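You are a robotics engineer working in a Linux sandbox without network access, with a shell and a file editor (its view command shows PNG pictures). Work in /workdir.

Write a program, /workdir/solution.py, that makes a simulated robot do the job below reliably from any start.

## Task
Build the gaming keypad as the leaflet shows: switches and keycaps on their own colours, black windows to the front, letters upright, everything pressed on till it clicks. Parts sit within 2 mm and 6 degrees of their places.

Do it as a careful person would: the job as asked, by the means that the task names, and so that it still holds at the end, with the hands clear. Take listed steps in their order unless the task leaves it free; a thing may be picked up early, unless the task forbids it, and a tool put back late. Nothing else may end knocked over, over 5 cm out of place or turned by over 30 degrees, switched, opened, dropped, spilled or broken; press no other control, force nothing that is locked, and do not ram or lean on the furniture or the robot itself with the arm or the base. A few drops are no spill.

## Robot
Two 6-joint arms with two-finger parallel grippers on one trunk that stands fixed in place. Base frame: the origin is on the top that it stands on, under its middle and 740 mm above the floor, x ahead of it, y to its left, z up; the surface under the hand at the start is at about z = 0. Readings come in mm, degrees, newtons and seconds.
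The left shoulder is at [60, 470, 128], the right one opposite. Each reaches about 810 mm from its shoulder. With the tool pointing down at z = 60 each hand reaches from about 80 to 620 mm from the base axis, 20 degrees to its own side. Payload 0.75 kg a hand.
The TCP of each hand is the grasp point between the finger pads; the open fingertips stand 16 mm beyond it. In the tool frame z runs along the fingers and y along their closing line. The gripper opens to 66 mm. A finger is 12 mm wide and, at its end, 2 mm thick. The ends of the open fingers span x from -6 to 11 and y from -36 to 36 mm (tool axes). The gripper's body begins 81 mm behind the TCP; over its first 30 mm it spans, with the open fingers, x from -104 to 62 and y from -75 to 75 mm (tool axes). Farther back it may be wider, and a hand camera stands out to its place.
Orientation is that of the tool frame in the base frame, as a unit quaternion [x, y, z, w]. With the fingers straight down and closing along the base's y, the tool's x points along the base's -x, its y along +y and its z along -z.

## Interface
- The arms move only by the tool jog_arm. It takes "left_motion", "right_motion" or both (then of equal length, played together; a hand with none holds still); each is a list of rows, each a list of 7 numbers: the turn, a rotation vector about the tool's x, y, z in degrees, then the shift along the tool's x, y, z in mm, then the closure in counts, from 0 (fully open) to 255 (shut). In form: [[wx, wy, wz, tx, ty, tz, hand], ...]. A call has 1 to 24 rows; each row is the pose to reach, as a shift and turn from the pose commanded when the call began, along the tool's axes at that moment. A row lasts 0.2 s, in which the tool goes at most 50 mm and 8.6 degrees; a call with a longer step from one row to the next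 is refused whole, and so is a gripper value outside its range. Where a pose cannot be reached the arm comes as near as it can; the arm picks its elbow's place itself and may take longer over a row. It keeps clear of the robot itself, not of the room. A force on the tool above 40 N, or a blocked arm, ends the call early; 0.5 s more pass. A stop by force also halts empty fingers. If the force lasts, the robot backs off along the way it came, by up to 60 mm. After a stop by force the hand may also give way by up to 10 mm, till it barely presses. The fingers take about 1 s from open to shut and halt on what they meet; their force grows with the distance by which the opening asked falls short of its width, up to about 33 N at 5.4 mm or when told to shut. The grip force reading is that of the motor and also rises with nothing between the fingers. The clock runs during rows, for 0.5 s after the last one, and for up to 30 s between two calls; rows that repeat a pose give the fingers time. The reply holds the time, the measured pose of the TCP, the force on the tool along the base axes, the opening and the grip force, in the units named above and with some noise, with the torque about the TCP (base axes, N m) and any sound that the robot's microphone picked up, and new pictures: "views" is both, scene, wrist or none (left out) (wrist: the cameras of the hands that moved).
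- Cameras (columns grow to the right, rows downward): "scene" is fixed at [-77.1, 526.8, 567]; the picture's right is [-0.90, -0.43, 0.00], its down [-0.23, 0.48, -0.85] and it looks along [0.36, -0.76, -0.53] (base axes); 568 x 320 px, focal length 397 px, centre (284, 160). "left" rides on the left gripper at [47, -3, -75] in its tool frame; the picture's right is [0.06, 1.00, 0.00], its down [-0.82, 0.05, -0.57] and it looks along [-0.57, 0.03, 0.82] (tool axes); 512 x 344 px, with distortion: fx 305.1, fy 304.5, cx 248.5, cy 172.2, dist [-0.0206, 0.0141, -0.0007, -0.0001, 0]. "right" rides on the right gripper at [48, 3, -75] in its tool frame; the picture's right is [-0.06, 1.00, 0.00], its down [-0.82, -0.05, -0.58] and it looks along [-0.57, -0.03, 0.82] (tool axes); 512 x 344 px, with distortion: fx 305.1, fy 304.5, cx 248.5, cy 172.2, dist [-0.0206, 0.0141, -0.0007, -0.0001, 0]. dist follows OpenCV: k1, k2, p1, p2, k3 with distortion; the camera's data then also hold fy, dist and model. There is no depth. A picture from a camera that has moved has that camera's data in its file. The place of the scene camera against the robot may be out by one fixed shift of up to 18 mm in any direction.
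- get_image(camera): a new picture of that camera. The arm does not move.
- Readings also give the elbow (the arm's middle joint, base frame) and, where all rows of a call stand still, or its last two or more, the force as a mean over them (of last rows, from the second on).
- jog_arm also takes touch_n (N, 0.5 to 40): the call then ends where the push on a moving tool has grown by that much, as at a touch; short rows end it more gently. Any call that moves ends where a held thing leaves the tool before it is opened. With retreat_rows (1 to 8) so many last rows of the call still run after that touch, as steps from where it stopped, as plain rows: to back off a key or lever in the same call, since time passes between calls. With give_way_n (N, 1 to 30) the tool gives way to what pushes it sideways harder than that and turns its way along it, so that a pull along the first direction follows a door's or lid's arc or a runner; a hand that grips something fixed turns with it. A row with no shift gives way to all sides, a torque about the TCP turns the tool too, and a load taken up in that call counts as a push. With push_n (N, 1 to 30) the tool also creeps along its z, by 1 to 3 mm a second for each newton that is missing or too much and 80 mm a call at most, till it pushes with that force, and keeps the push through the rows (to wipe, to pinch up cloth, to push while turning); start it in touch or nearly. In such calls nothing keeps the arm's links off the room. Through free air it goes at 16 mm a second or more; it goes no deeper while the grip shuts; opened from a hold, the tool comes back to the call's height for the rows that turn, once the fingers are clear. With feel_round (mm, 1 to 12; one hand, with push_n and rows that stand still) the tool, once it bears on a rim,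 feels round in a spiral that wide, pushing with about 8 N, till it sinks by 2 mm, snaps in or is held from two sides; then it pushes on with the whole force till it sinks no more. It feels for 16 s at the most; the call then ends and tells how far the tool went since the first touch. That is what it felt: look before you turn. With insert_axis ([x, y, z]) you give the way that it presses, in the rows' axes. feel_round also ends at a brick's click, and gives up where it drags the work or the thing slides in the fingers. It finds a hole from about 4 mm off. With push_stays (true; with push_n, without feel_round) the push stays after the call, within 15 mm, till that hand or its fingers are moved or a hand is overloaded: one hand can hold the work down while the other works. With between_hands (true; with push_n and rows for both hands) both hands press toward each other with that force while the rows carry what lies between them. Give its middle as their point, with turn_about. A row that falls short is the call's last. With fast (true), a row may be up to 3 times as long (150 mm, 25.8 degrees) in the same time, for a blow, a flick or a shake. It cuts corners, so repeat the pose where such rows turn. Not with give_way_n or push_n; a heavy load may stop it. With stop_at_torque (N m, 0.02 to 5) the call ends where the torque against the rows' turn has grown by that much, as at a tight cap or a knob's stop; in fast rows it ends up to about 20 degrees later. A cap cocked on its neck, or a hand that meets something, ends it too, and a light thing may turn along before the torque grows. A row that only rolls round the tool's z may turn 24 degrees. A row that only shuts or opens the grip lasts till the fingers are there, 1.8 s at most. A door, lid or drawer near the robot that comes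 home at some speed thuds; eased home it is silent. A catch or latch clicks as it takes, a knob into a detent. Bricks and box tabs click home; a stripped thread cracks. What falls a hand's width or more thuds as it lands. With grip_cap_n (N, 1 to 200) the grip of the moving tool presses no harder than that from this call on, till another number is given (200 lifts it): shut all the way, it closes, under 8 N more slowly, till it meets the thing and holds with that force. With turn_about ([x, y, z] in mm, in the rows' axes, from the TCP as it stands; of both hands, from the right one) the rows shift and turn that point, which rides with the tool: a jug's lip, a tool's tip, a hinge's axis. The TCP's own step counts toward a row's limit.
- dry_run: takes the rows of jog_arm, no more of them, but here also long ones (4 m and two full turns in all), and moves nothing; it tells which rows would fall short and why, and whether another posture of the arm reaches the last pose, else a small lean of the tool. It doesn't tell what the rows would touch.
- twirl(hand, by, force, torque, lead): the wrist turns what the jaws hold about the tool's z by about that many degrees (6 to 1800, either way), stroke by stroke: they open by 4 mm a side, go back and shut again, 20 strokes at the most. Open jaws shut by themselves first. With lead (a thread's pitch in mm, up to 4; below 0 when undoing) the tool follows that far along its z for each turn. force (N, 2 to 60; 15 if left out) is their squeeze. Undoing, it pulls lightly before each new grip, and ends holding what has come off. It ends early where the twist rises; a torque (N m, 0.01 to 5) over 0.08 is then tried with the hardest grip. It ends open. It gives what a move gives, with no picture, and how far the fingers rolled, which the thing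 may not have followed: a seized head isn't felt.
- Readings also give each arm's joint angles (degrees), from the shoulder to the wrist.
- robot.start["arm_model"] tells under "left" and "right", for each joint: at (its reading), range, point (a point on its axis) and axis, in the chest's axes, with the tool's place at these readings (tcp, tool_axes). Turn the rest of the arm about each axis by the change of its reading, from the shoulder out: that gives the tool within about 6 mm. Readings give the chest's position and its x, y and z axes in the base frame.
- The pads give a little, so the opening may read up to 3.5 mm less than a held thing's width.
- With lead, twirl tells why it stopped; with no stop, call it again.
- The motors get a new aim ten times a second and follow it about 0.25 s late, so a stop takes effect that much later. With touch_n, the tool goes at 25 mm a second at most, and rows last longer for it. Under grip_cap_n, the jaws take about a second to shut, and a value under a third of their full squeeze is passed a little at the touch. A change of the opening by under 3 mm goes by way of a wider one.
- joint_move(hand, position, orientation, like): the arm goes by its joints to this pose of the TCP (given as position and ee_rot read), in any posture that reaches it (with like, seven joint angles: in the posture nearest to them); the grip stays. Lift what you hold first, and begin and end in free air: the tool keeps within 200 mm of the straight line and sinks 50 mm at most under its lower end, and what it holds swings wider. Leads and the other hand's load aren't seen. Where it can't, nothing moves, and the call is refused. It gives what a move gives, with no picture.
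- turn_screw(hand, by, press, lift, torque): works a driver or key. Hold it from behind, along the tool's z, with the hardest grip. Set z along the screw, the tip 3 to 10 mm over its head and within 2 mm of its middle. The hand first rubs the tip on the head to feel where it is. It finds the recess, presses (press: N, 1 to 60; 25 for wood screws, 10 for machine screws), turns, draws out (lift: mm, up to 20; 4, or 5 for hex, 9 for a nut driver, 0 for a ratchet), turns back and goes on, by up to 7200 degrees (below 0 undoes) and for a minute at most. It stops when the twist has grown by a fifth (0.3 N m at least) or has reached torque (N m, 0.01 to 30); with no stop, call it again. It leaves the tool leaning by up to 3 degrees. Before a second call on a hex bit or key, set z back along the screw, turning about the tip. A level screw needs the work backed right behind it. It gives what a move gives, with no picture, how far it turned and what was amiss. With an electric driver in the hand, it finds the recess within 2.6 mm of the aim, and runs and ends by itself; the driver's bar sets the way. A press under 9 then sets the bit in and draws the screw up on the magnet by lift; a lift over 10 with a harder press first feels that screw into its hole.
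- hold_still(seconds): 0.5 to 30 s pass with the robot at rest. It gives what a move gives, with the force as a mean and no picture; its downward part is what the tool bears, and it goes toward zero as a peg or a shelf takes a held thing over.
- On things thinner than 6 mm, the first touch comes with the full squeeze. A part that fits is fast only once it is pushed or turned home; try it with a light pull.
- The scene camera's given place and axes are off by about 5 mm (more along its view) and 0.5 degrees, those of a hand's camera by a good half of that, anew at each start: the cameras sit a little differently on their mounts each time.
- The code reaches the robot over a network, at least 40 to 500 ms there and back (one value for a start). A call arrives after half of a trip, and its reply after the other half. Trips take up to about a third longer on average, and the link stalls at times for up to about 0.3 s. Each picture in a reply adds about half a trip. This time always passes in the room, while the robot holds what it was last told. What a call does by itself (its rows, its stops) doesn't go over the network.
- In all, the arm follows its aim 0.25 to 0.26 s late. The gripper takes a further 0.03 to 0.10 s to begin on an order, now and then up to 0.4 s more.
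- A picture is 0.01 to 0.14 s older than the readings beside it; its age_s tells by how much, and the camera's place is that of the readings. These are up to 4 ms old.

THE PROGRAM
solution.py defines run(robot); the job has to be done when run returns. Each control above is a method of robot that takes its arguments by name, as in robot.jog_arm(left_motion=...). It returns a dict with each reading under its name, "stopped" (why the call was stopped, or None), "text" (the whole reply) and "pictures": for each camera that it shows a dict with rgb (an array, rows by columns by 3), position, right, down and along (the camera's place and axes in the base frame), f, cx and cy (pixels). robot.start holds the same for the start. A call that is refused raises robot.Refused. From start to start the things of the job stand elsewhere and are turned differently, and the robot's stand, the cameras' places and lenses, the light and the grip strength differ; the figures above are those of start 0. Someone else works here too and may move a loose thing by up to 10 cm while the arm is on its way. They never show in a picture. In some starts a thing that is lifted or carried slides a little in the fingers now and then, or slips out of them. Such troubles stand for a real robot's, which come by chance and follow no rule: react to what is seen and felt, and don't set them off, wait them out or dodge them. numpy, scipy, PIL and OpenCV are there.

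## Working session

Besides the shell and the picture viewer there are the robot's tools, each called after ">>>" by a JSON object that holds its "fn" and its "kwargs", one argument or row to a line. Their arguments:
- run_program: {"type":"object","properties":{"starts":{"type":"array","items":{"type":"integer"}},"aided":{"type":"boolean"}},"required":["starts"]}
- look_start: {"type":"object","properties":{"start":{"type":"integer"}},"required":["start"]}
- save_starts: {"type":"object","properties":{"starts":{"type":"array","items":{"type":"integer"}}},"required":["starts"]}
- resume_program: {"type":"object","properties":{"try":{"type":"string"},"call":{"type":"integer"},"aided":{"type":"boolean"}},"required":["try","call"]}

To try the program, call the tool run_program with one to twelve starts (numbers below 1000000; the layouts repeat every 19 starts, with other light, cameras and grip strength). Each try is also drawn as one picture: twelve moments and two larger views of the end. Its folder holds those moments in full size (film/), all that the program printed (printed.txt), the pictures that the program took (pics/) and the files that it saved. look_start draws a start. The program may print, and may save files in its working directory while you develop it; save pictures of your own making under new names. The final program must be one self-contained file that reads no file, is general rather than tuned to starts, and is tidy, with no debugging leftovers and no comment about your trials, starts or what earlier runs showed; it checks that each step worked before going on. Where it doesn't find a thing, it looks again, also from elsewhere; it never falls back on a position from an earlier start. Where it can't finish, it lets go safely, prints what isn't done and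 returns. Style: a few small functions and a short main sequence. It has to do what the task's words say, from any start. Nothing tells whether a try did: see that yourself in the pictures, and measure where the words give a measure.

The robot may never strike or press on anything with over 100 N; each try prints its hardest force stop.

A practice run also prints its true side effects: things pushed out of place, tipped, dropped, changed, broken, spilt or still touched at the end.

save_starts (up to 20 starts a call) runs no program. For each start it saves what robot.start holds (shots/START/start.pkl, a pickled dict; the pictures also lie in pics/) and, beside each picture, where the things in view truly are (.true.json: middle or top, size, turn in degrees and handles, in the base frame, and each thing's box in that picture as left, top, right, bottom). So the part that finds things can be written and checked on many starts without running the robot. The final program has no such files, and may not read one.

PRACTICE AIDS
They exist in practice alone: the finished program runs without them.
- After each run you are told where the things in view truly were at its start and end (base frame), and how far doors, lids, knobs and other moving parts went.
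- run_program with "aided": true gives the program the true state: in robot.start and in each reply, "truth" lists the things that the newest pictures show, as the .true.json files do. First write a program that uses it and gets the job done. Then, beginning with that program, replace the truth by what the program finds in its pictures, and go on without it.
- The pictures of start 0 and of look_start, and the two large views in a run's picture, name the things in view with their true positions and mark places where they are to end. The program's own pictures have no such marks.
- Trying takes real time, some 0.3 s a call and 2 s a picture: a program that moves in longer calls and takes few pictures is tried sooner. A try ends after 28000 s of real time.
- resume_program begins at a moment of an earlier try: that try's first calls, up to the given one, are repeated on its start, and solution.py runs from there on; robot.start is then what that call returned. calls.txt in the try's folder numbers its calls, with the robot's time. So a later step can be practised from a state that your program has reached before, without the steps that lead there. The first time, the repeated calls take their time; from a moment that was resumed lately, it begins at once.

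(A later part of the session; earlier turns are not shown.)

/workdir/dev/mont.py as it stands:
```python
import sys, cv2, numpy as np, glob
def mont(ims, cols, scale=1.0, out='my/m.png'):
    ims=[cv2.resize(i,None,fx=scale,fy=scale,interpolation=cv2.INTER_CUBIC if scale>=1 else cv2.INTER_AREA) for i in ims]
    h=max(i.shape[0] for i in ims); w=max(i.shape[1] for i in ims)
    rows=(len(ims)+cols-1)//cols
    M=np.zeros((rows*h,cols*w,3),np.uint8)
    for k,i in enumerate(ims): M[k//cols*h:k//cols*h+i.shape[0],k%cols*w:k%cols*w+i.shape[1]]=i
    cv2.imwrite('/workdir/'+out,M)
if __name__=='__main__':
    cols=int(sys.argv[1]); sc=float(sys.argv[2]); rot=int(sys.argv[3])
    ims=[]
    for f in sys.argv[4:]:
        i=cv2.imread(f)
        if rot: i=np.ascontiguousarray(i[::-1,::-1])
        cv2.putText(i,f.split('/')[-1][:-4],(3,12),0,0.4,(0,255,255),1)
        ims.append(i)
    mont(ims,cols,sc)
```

```bash
cd /workdir; cat src/s7_act.py src/dbg.py; cat dev/b.sh dev/ed.py dev/presses.py dev/p1.py dev/show.py
```

```text
# ---------------------------------------------------------------- the steps

FIRM = (2, 0.4, 0.03, 0.03, 0.03, 1)    # how far a load may be from where it was, along and about the tool's axes
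SLIDING = (1.5, 0.4, 1, 1, 2.5, 1)


def get_bearings(arms):
    """Looks the table over with both hands' cameras. Returns what lies where, or None."""
    for height in (190, 230, 165):
        shots = {arm: [] for arm in arms}
        for arm, (inner, outer) in zip(arms, [(90, 280), (-10, -200)]):
            for x, y, yaw in ((160, inner, 0), (160, outer, 0), (290, outer, 180), (290, inner, 180)):
                arm.set_out(level(x, y, height, yaw) @ DOWN, height)
                shots[arm].append(arm.shoot())
            arm.mount = find_mount(arm, shots[arm])
            arm.gains = arm.gains * white_balance([arm.view(shot) for shot in shots[arm]])
        board = find_board(shots)
        if board is not None:
            bench = Bench(board)
            for arm in arms:
                for shot in shots[arm]:
                    bench.observe(arm.view(shot))
            return bench


def locate(arms, bench, name):
    """Looks for a thing until its place is known."""
    if name in bench.places:
        return
    for arm, T in lookouts(arms, bench, name):
        arm.set_out(T, T[2, 3])
        bench.merits = {other: 0.97 * merit for other, merit in bench.merits.items()}
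        bench.observe(arm.look(), name)
        if name in bench.places:
            return
    raise Setback(f'the {name} is not to be seen')


def approach(arms, bench, name, whim):
    """Brings a hand over a thing and makes sure of it from close by. Returns how to grip it."""
    grasp = choose_grasp(arms, bench, name, whim)
    for _ in range(4):
        arm, tool = grasp.arm, grasp.tool
        arm.set_out(tool @ pose([0, 0, -32 if name in SMALL else -55]), bench.travel_height())
        bench.forget(name)
        bench.observe(arm.look(), name)
        if name not in bench.places:
            bench.doubt(name)
            raise Setback(f'the {name} is not where it was seen')
        grasp = choose_grasp(arms, bench, name, whim)
        if grasp.arm is arm and (np.abs(offset(grasp.tool, tool)) < 16).all():
            return grasp
        whim = 0
    raise Setback(f'the {name} looks different each time')


def feel_floor(arm, tool, floor):
    """Touches down with the open fingertips. Returns the height of the floor as this arm has it, or None."""
    low = raised(tool, floor - fingertips(tool, arm.width)[:, 2].min())
    arm.go(raised(low, 14), raised(low, 4), pace=7)
    touched = arm.touch_down(16)
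    arm.bear(2)
    felt = fingertips(arm.tool, arm.width)[:, 2].min()
    return felt if touched and abs(felt - floor) < 4.5 else None


def pick_up(arms, bench, name, whim):
    """Grips a thing and lifts it. Returns the arm, and whether it is known well enough how the thing sits in it."""
    _, arm, T, tool, opening = approach(arms, bench, name, whim)
    hold, felt = inv(T) @ tool, None
    arm.grip(opening)
    if name in SMALL and stands_free(bench, T, tool, opening):
        felt = feel_floor(arm, tool, bench.floor(T[:3, 3]))
    else:
        arm.creep(tool, (2, 2, 2))
    if felt is not None:
        T = level(*T[:2, 3], felt - SHAPES[name].corners[:, 2].min(), yaw_of(T))
    view = arm.look()
    sight = view.best(bench.shape(name), [T], 20, (3, 3, 1, 0.5, 0.5, 2) if felt is None else (3, 3, 0.03, 0.03, 0.03, 3))
    if sight.score < 0.35:
        raise Setback(f'the {name} is not between the fingers')
    if (np.abs(carry(inv(sight.pose @ hold), arm.tool[:3, 3])) > [1.8, 1.8, 1.2]).any():
        arm.creep(sight.pose @ hold, (1.5, 1.5, 0.8))
    arm.held = inv(arm.tool) @ sight.pose
    arm.held[1, 3] = inv(hold)[1, 3]
    if name in SMALL and name != 'knob':
        spin = yaw_of(inv(sight.pose) @ best_spin(view, name, sight.pose).pose)
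        arm.held = arm.held @ level(0, 0, 0, 90 * round(spin / 90))
    take(arm, bench, name, opening)
    return arm, felt is not None or name not in SMALL


def take(arm, bench, name, opening):
    """Shuts the fingers on a thing, sees how it sits in them, and lifts it."""
    arm.grip(0)
    sight = arm.look().best(bench.shape(name), [arm.carried], 12, FIRM if name in SMALL else SLIDING, axes=arm.tool[:3, :3])
    if sight.score < 0.35 or not -4.5 < arm.width - kind_of(name).width < 2.5:
        width = arm.width
        arm.grip(opening)
        raise Setback(f'the fingers closed to {width} mm and do not hold the {name}')
    arm.load, arm.held = name, inv(arm.tool) @ sight.pose
    bench.last[name] = bench.forget(name)
    arm.go(raised(arm.tool, 25), pace=12)


def see_load(arm, bench, view):
    """Finds how the load sits in the fingers. Its depth and lean stay as they were felt, unless it has slid."""
    for spread in (FIRM, SLIDING)[arm.load not in SMALL:]:
        sight = view.best(bench.shape(arm.load), [arm.carried], 16, spread, axes=arm.tool[:3, :3])
        if sight.score > 0.4 and np.linalg.norm(offset(sight.pose, arm.carried)[:3]) < 0.8:
            break
    if sight.score < 0.35:
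        raise Setback(f'the {arm.load} is not seen in the fingers')
    arm.held = inv(arm.tool) @ sight.pose


def sight_seat(arm, bench, reach):
    """Finds the load and the keypad in one picture."""
    view = arm.look()
    see_load(arm, bench, view)
    view.cover.insert(0, (SHAPES[arm.load], arm.carried))
    sight = view.best(bench.keypad, [level(*bench.places['case'][:2, 3], bench.site[2, 3], yaw_of(bench.places['case']))], reach, (4, 4, 2, 0.7, 0.7, 2))
    if sight.score < 0.4 or sight.count < 60:
        bench.forget('case')
        raise Setback('the case is not where it was')
    bench.put('case', sight.pose, 2)


def over_seat(arm, bench, height, shift=0):
    """The tool's pose that has the load this high over its seat."""
    return bench.places['case'] @ pose([shift, 0, height]) @ seat_of(arm.load) @ inv(arm.held)


def line_up(arm, bench, shift):
    """Brings the load just over its seat, to a fraction of a millimetre."""
    clear = kind_of(arm.load).clear
    for attempt in range(5):
        if not can_seat(arm, bench, arm.load, inv(arm.held)):
            raise Setback(f'the {arm.load} sits badly in the fingers')
        arm.creep(over_seat(arm, bench, clear, shift), (0.45, 0.45, 1.5))
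        sight_seat(arm, bench, 8)
        miss = offset(bench.places['case'] @ pose([shift, 0, clear]) @ seat_of(arm.load), arm.carried)
        if np.hypot(*miss[:2]) < 0.6 + 0.1 * attempt and np.abs(miss[3:]).max() < 2 + 0.3 * attempt:
            return clear - miss[2]
    raise Setback(f'the {arm.load} does not line up')


def press_on(arm, bench):
    """Presses the load on to its seat until it clicks, and lets go."""
    name = arm.load
    arm.travel(over_seat(arm, bench, kind_of(name).clear + 22), bench.travel_height(), 25)
    sight_seat(arm, bench, 30)
    for attempt, shift in enumerate((0, 0, 1, -1)):
        height = line_up(arm, bench, shift)
        arm.clicked = False
        arm.go(pose(bench.places['case'][:3, 2] * (1.5 - height)) @ arm.tool, pace=2.5)
        for force in (5, 9, 14):
            if not arm.clicked:
                arm.bear(force + 2.5 * attempt)
        arm.bear(2)
        if not arm.clicked:
            arm.back_off(height + 3)
        if arm.clicked:
            bench.last[name] = arm.carried
            let_go(arm)
            if not arm.clicked:
                raise Setback(f'the {name} has come off again')
            return bench.add(name)
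    raise Setback(f'the {name} does not click')


def let_go(arm):
    arm.load = None
    arm.grip(arm.width + 11)
    arm.back_off(30)


def set_down(arms, bench, arm):
    """Stands the load on a free spot."""
    name = arm.load
    bench.last[name] = arm.carried
    tool = choose_shelf(arms, bench, arm)
    arm.travel(raised(tool, 14), bench.travel_height(), 25)
    arm.go(raised(tool, -5), pace=3)
    arm.bear(0)
    bench.put(name, arm.carried)
    let_go(arm)


def recover(arms, bench, arm):
    """Leaves a hand empty and clear of all things."""
    for _ in range(3):
        try:
            if arm.load and arm.width < 4:
                bench.last[arm.load], arm.load = arm.carried, None
            if arm.tool[2, 3] < bench.travel_height() - 10:
                arm.go(raised(arm.tool, bench.travel_height() - arm.tool[2, 3]))
            return arm.load and set_down(arms, bench, arm)
        except Setback as why:
            print('while making ready to try again:', why)


def mount(arms, bench, name):
    """Puts one part on the keypad, by way of whatever it takes. Returns whether it is on."""
    setbacks = 0
    for _ in range(16):
        try:
            locate(arms, bench, 'case')
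            locate(arms, bench, name)
            arm, sure = pick_up(arms, bench, name if well_placed(arms, bench) else 'case', 15 * max(0, setbacks - 1))
            if sure and can_seat(arm, bench, arm.load, inv(arm.held)):
                press_on(arm, bench)
            else:
                set_down(arms, bench, arm)
        except Setback as why:
            print(f'{name}: {why}')
            setbacks += 1
            for arm in arms:
                recover(arms, bench, arm)
        if name in bench.built:
            return True
    return False


def run(robot):
    left, right = arms = Arm(robot, 'left'), Arm(robot, 'right')
    left.other, right.other = right, left
    bench = get_bearings(arms)
    for name in ORDER if bench else []:
        if not mount(arms, bench, name):
            break
    for arm in arms:
        arm.park()
    missing = ORDER[len(bench.built) if bench else 0:]
    print('not done: ' + ', '.join(missing) if missing else 'the keypad is built')


# ---- development hooks
import pickle, time, traceback, zlib
np.set_printoptions(precision=1, suppress=True, linewidth=220)
LOG, SHOTS, EVENTS, NOW, STATE = [], [], [], [0.0], {}
def ev(*a):
    EVENTS.append('%6.1f ' % NOW[0] + ' '.join(str(x) for x in a))
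def pp(T): return '[%.1f %.1f %.1f y%.1f t%.1f]' % (*T[:3, 3], yaw_of(T), tilt_of(T))
def nm(shape): return next((n for n, s in SHAPES.items() if s is shape), 'keypad')
def wrap(owner, name, after=None, before=None):
    f = getattr(owner, name) if owner else globals()[name]
    def g(*a, **k):
        if before: before(*a, **k)
        out = f(*a, **k)
        if after: after(out, *a, **k)
        return out
    setattr(owner, name, g) if owner else globals().__setitem__(name, g)
def _read(out, self, reply):
    NOW[0] = reply['t']
    LOG.append(dict(side=self.side, q=self.q, leads=self.leads.copy(), r={k: v for k, v in reply.items() if k not in ('pictures', 'arm_model', 'text', 'truth')}))
    if reply.get('stopped') or reply.get('heard'): ev('!', self.side, reply.get('stopped'), reply.get('heard'))
    if 'out of reach' in reply.get('text', ''): ev('!', reply['text'][reply['text'].index('out of reach'):][:150].split('\n')[0])
wrap(Arm, 'read', _read)
wrap(Arm, 'play', lambda out, self, *a: LOG[-1].update(aim=self.aim))
def _shoot(out, self):
    b = STATE.get('bench')
    SHOTS.append(dict(side=self.side, shot=out, t=NOW[0], call=len(LOG) - 2 + len(SHOTS) + 1, load=self.load, held=self.held.copy(), tool=self.tool, mount=self.mount, gains=self.gains, fits=[],
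                      bench=b and dict(board=b.board, places=dict(b.places), last=dict(b.last), built=list(b.built), merits=dict(b.merits))))
    ev('#%d' % (len(SHOTS) - 1), 'call', SHOTS[-1]['call'], self.side, pp(self.tool @ DOWN), 'w', self.width)
wrap(Arm, 'shoot', _shoot)
def _view(out, self, shot):
    s = next(s for s in SHOTS if s['shot'] is shot); s.update(tool=self.tool_at(shot[1]), mount=self.mount, gains=self.gains); out.log = s['fits']
wrap(Arm, 'view', _view)
DEPTH = [0]
_best = View.best
def best(self, shape, guesses, *a, **k):
    s = _best(self, shape, guesses, *a, **k)
    if not DEPTH[0] and s.count:
        self.log.append((nm(shape), tuple(s)))
        ev('    fit', nm(shape), pp(s.pose), '%.2f/%d' % (s.score, s.count), offset(s.pose, guesses[-1]) if len(guesses) == 1 else '')
    return s
View.best = best
def _recog(fn, label):
    f = globals()[fn]
    def g(view, *a):
        DEPTH[0] += 1; s = f(view, *a); DEPTH[0] -= 1
        name = label or a[0]
        if s.trust > 0.7 and not DEPTH[0]:
            view.log.append((name, tuple(s)))
            if STATE.get('bench'): ev('    ' + fn, name, pp(s.pose), 'trust %.2f score %.2f' % (s.trust, s.score))
        return s
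    globals()[fn] = g
_recog('find_key', None); _recog('find_knob', 'knob'); _recog('best_spin', None)
wrap(None, 'feel_floor', lambda o, arm, tool, floor: ev('  felt', o is not None, 'floor', floor, 'calls', len(LOG) - STATE['n'], 'tips %.1f' % fingertips(arm.tool, arm.width)[:, 2].min(), LOG[-2]['r'][arm.side + '_wrist_force']), lambda *a: STATE.update(n=len(LOG)))
wrap(None, 'take', lambda o, arm, bench, *a: ev('    took', min((offset(inv(arm.held), hold_for(arm.load, s)) for s in (0, 180)), key=lambda v: abs(v[3:]).max())))
def _home(arm):
    if arm.clicked and arm.load and HOME:
        b = STATE['bench']; keep = b.places.get('case'), arm.held
        try: ev('  home'); sight_seat(arm, b, 12)
        except Setback as why: ev('  home', why)
        b.put('case', keep[0], 2); arm.held = keep[1]; arm.clicked = True
HOME, MAX_SETBACKS = True, 14
wrap(None, 'let_go', None, _home)
wrap(None, 'set_down', None, lambda arms, bench, arm: setattr(arm, 'clicked', False))
def _bear(b, arms):
    STATE['bench'] = b
    ev('board', pp(b.board), [a.error for a in arms])
    for n, T in b.places.items(): ev('   ', n, pp(T), '%.2f' % b.merits[n])
wrap(None, 'get_bearings', _bear)
wrap(None, 'choose_grasp', lambda g, arms, bench, name, whim: ev('grasp', name, g.arm.side, pp(g.tool @ DOWN), 'cost %.0f open %.0f' % (g.cost, g.opening)))
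wrap(None, 'choose_shelf', lambda T, arms, bench, arm: ev('shelf', arm.load, pp(T @ arm.held)))
wrap(None, 'mount', None, lambda arms, bench, name: ev('=====', name))
wrap(None, 'see_load', lambda o, arm, bench, view: ev('    held', min((offset(inv(arm.held), hold_for(arm.load, s)) for s in (0, 180)), key=lambda v: abs(v[3:]).max())))
wrap(None, 'sight_seat', lambda o, arm, bench, reach: ev('    rel', offset(inv(bench.places['case']) @ arm.carried, seat_of(arm.load))))
wrap(Arm, 'creep', lambda o, self, goal, within: ev('  creep', carry(inv(goal), self.tool[:3, 3]), 'calls', len(LOG) - STATE['n']), lambda *a: STATE.update(n=len(LOG)))
wrap(Arm, 'bear', lambda o, self, f: ev('  bear', f, self.reply[self.side + '_wrist_force'], offset(inv(STATE['bench'].last['case']) @ self.carried, seat_of(self.load))[:3] if self.load in ORDER else ''))
wrap(Arm, 'grip', lambda o, self, w: ev('  grip %.1f' % w, self.width))
_print = print
def print(*a):
    ev('PRINT', *a); _print('%.0f' % NOW[0], *a)
    STATE['prints'] = STATE.get('prints', 0) + 1
    if STATE['prints'] == MAX_SETBACKS: raise KeyboardInterrupt('too many setbacks')
_run = run
def run(robot):
    t0 = time.process_time()
    try:
        _run(robot)
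    except BaseException:
        _print(traceback.format_exc()[-200:])
    finally:
        _print('t %.0f cpu %.0f shots %d calls %d' % (NOW[0], time.process_time() - t0, len(SHOTS), len(LOG)))
        open('events.txt', 'w').write('\n'.join(EVENTS) + '\n')
        pickle.dump(dict(log=LOG, shots=SHOTS, start={k: v for k, v in robot.start.items() if k != 'pictures'}), open('log.pkl', 'wb'))
#!/bin/bash
/workdir/dev/build.sh s0_head.py s1_geom.py s2_shapes.py s3_view.py s4_arm.py s5_find.py s6_plan.py s7_act.py "$@"
def sub(f,a,b,n=1):
    s=open('/workdir/src/'+f).read(); assert s.count(a)>=1,(f,a); open('/workdir/src/'+f,'w').write(s.replace(a,b) if n==0 else s.replace(a,b,n))
def between(f,a,b,new):
    s=open('/workdir/src/'+f).read(); i=s.index(a); j=s.index(b,i) if b else len(s); open('/workdir/src/'+f,'w').write(s[:i]+new+s[j:])
import sys,re,glob
import numpy as np
def vec(b): return np.array(b[b.rindex('[')+1:b.rindex(']')].split(),float)
for r in sys.argv[1:]:
  for f in sorted(glob.glob('/workdir/runs/%03d_start%s/events.txt'%(int(r.split(':')[0]),(r.split(':')+['*'])[1]))):
    print(f.split('/')[3]); out=''; home=False; rel=None; n=0; side=''; t0=0; row=[]
    for l in open(f):
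        t,b=float(l[:6]),l[7:].strip()
        if b.startswith('====='):
            if out: print(out,'%.0fs'%(t-t0))
            out=(b[6:].split()[0][:2]+b[6:].split()[-1][0]).ljust(4); t0=t
        if b.startswith('#'): side=b.split()[3][0]
        if b.startswith('felt'): out+=' %s%+.1f%s'%(side,float(b.split()[7])-float(b.split()[3]),'' if 'True' in b else '?')
        if b.startswith('shelf'): out+=' shelf'
        if b.startswith('PRINT'): out+=' <'+b.split(':')[-1][:22]+'>'
        if b.startswith('took'): v=vec(b); out+=' h%.1f,%.1f'%(v[0],v[2]); h=v
        if b.startswith('held'):
            v=vec(b)
            if not home and np.abs(v-h)[[0,2]].max()>.7: out+=' slid%.1f,%.1f,%.0f'%tuple((v-h)[[0,2,4]])
            h=v
        if b=='home': home=True
        if b.startswith('rel'):
            rel=vec(b)
            if home: out+=' home(%.1f %.1f %.1f|%.0f %.0f %.0f)'%tuple(rel); home=False
            else: n+=1
        if b.startswith('!') and ('snap' in b or 'pop' in b): row.append(b.split(None,3)[3].upper())
        if b.startswith('bear') and b.count('[')==2:
            v=vec(b); force=float(b.split()[1])
            if force==2: out+=' [%dx %.1f,%.1f %s]'%(n,*rel[:2],' '.join(row)); row=[]; n=0
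            elif force: row.append('%.1f'%v[2])
    print(out)
# planner on the true layouts
exec(open('dev/lib.py').read())
class Rb: pass
REST = {'case': 16.5, 'frame': 7, 'knob': 0, 'switch': 5, 'cap': 0}
def layout(s):
    th={}
    for f in glob.glob(f'shots/{s}/pics/*.true.json'):
        for t in json.load(open(f))['things']: th[short(t['name'])]=t
    f=th['frame']; b=th.get('small beige work board')
    B=Bench(level(*b['centre'][:2],0,b['yaw']) if b else level(*f['centre'][:2],0,f['yaw'])@pose([0,-44,0]))
    for n,t in th.items():
        k=n.split()[-1]
        if k in REST: B.put(n,level(*t['centre'][:2],max(t['foot_top_z'][0],0)+REST[k]-7*(k=='frame'),t['yaw']))
    if s==10: B.put('knob',level(368,-64,9.8,87)@pose(R=turn([90,0,0]))@pose([0,0,-7.3]))
    rb=Rb(); rb.start=pickle.load(open(f'shots/{s}/start.pkl','rb')); arms=[Arm(rb,k) for k in ('left','right')]
    return arms,B
def pp(T): return '[%.0f %.0f %.0f y%.0f t%.0f]' % (*T[:3, 3], yaw_of(T), tilt_of(T))
for s in map(int,sys.argv[1:]):
    arms,B=layout(s); out=[]; t0=time.time()
    for name in ORDER:
        for k in range(5):
            if name not in B.places: out.append('?'); B.add(name); break
            n=name if well_placed(arms,B) else 'case'
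            g=choose_grasp(arms,B,n,0); a=g.arm; a.q=a.joints_for(g.tool); a.load=n; a.held=inv(g.tool)@g.part; a.width=kind_of(n).width; B.forget(n)
            if can_seat(a,B,n,inv(a.held)):
                T=B.places['case']@seat_of(n)@inv(a.held); a.q=a.joints_for(T); B.add(n); out.append('%s%.0f'%(a.side[0],g.cost)); break
            T=choose_shelf(arms,B,a); a.q=a.joints_for(T); P=T@a.held; out.append(f'({n} {a.side[0]}{g.cost:.0f} {pp(P)})')
            B.put(n,level(*P[:2,3],P[2,3],yaw_of(P)) if tilt_of(P)<40 else P)
    print(s,' '.join(out),'%.0fs'%(time.time()-t0))
# usage: show.py run zoom radius name shot...   (overlay of logged fits, cropped round `name`)
exec(open('/workdir/dev/lib.py').read())
def getview(s):
    p,q,w=s['shot']; return View(p,s['tool']@s['mount'],[(hand_shape(w),s['tool'])],s['gains'])
def shape_of(n,s): return keypad_shape(s['bench']['built']) if n=='keypad' else SHAPES[n]
if __name__=='__main__':
    D=load(sys.argv[1]); zoom=float(sys.argv[2]); r=int(sys.argv[3]); name=sys.argv[4].replace('_',' '); ims=[]
    for k in sys.argv[5:]:
        raw=k.endswith('r'); s=D['shots'][int(k.rstrip('r'))]; v=getview(s)
        fits=[(n,Sight(*t)) for n,t in s['fits']]
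        mine=[f for n,f in fits if n==name]; best=max(mine,key=lambda f:f.trust) if mine else None
        items=[(shape_of(n,s),f.pose) for n,f in fits if n in('keypad','case','frame') and f.score>.4 and n!=name]+([(shape_of(name,s),best.pose)] if best else [])
        c=v.project(carry(best.pose,[0,0,4])) if best else (256,172)
        ims.append(overlay(v,[] if raw else items,zoom,(*c,r) if r else None,k+(' %.2f %.2f'%(best.look,best.score) if best else '')))
    mont(ims,max(1,int(1650//ims[0].shape[1])))
```

```bash
cd /workdir; cat dev/lib.py; grep -n -E "PRINT|=====|shelf|grasp|!" runs/020_start125/events.txt | cut -c1-170 | head -50; ls runs/020_start125
```

```text
import glob, json, pickle, sys, time, os
for f in sorted(glob.glob('/workdir/src/s[0-9]*.py')): exec(compile(open(f).read(), f, 'exec'))
sys.path.insert(0,'/workdir/dev')
from mont import mont
np.set_printoptions(precision=2, suppress=True, linewidth=220)
def short(n): return n.replace('key switch', 'switch').replace('keycap', 'cap').replace('keypad top ', '').replace('keypad case', 'case').replace('volume ', '')
def load(run):
    r,_,st=str(run).partition(':')
    return pickle.load(open(glob.glob('/workdir/runs/%03d_start%s/log.pkl'%(int(r),st or '*'))[0],'rb'))
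def view_of(s): return View(s['picture'], s['eye'].copy(), [(hand_shape(s['width']), s['tool'])])
def overlay(view, items, zoom=2, roi=None, text=None, cover=True):
    im=cv2.resize(view.rgb.clip(0,255)[...,::-1].astype(np.uint8),None,fx=zoom,fy=zoom,interpolation=cv2.INTER_CUBIC)
    for n,(shape,T) in enumerate(items):
        keep=view.cover; view.cover=list(items[n+1:])+keep; uv=view.edges(shape,T,items[:n])[1]; view.cover=keep
        for p in (uv+.5)*zoom-.5: cv2.circle(im,tuple(int(v) for v in np.round(p*4)),3,(255,0,255),-1,cv2.LINE_AA,2)
    if roi is not None:
        x,y,r=roi; im=cv2.getRectSubPix(im,(int(2*r*zoom),int(2*r*zoom)),(float(x*zoom),float(y*zoom)))
    im=np.ascontiguousarray(im[::-1,::-1])
    if text: cv2.putText(im,text,(3,14),0,.45,(0,255,255),1)
    return im
def mkview(x): return View(x[0],x[1]@x[2],[(hand_shape(x[3]),x[1])],x[4])
34:  37.4 ===== red switch
35:  37.4 grasp case left [67.0 187.4 22.2 y87.5 t25.5] cost 80 open 65
39:  77.3 grasp case left [67.6 186.9 21.9 y86.4 t25.2] cost 67 open 65
48:  92.8 shelf case [100.0 0.0 16.0 y-89.9 t0.0]
49: 101.0 ! out of reach, approached as far as the arm can: row 7 (row 7: the arm would meet the robot's body; short by 7.0 mm and 0.0 degrees)
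50: 102.0 ! out of reach, approached as far as the arm can: row 2 (row 2: the arm would meet the robot's body; short by 6.0 mm and 0.0 degrees)
53: 106.2 grasp red switch left [158.8 292.4 28.7 y-88.5 t0.0] cost 127 open 33
61: 110.1 grasp red switch left [158.8 288.8 25.8 y-89.0 t0.0] cost 114 open 33
73: 130.7 shelf red switch [155.0 300.0 10.0 y-89.9 t0.0]
76: 138.9 grasp red switch left [157.7 297.5 27.9 y-88.6 t0.0] cost 113 open 33
82: 140.4 grasp red switch left [158.1 297.4 27.8 y-88.7 t0.0] cost 113 open 33
94: 159.6 shelf red switch [155.0 300.0 10.0 y-89.9 t0.0]
97: 168.1 grasp red switch left [156.2 296.9 28.2 y-89.5 t0.0] cost 113 open 33
106: 169.5 grasp red switch left [156.8 296.2 27.2 y-89.0 t0.0] cost 113 open 33
118: 186.3 shelf red switch [155.0 300.0 10.0 y-89.9 t0.0]
121: 194.3 grasp red switch left [156.1 296.1 28.1 y-89.5 t0.0] cost 113 open 33
126: 195.8 grasp red switch left [156.5 295.4 26.6 y-89.2 t0.0] cost 113 open 33
138: 211.7 shelf red switch [155.0 300.0 10.0 y-89.9 t0.0]
141: 220.1 grasp red switch left [156.0 296.2 28.6 y-89.6 t0.0] cost 113 open 33
146: 221.6 grasp red switch left [155.9 295.9 26.6 y-89.0 t0.0] cost 113 open 33
158: 237.6 shelf red switch [155.0 300.0 10.0 y-89.9 t0.0]
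161: 245.8 grasp red switch left [155.3 295.5 29.0 y-89.6 t0.0] cost 113 open 33
166: 247.3 grasp red switch left [155.6 294.9 26.6 y-87.7 t0.0] cost 113 open 33
178: 263.1 shelf red switch [155.0 300.0 10.0 y-89.9 t0.0]
181: 271.4 grasp red switch left [155.8 296.2 28.9 y-89.6 t0.0] cost 113 open 33
186: 272.8 grasp red switch left [156.3 295.7 28.0 y-89.6 t0.0] cost 113 open 33
198: 288.8 shelf red switch [155.0 300.0 10.0 y-89.9 t0.0]
201: 297.6 grasp red switch left [155.5 295.5 28.4 y-89.5 t0.0] cost 113 open 33
206: 299.1 grasp red switch left [155.7 294.6 26.9 y-89.8 t0.0] cost 113 open 33
218: 315.4 shelf red switch [155.0 300.0 10.0 y-89.9 t0.0]
221: 323.5 grasp red switch left [155.3 295.6 28.2 y-89.5 t0.0] cost 113 open 33
226: 325.1 grasp red switch left [155.4 295.0 26.3 y-89.7 t0.0] cost 113 open 33
238: 340.8 shelf red switch [155.0 300.0 10.0 y-89.9 t0.0]
241: 349.2 grasp red switch left [155.3 295.8 28.0 y-89.6 t0.0] cost 113 open 33
246: 350.8 grasp red switch left [155.6 295.6 27.1 y-88.6 t0.0] cost 113 open 33
258: 366.2 shelf red switch [155.0 300.0 10.0 y-89.9 t0.0]
261: 374.7 grasp red switch left [155.3 295.7 28.6 y-89.7 t0.0] cost 113 open 33
266: 376.2 grasp red switch left [155.7 295.3 26.8 y-89.0 t0.0] cost 113 open 33
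278: 392.2 shelf red switch [155.0 300.0 10.0 y-89.9 t0.0]
281: 400.4 grasp red switch left [155.3 296.1 28.7 y-89.6 t0.0] cost 113 open 33
286: 401.9 grasp red switch left [155.9 295.1 26.8 y-89.4 t0.0] cost 113 open 33
298: 417.8 shelf red switch [155.0 300.0 10.0 y-89.9 t0.0]
301: 426.0 grasp red switch left [155.3 295.2 28.1 y-89.6 t0.0] cost 113 open 33
306: 427.5 grasp red switch left [155.2 294.7 27.0 y-88.9 t0.0] cost 113 open 33
318: 443.2 shelf red switch [155.0 300.0 10.0 y-89.9 t0.0]
321: 451.5 grasp red switch left [156.3 295.1 28.9 y-89.8 t0.0] cost 113 open 33
326: 453.0 grasp red switch left [156.8 294.5 27.4 y-88.9 t0.0] cost 113 open 33
338: 471.3 shelf red switch [155.0 300.0 10.0 y-89.9 t0.0]
341: 479.7 grasp red switch left [155.9 295.5 28.4 y-89.4 t0.0] cost 113 open 33
346: 481.1 grasp red switch left [156.5 294.4 26.7 y-89.4 t0.0] cost 113 open 33
calls.txt
events.txt
film
film.png
log.pkl
pics
printed.txt
solution.py
```

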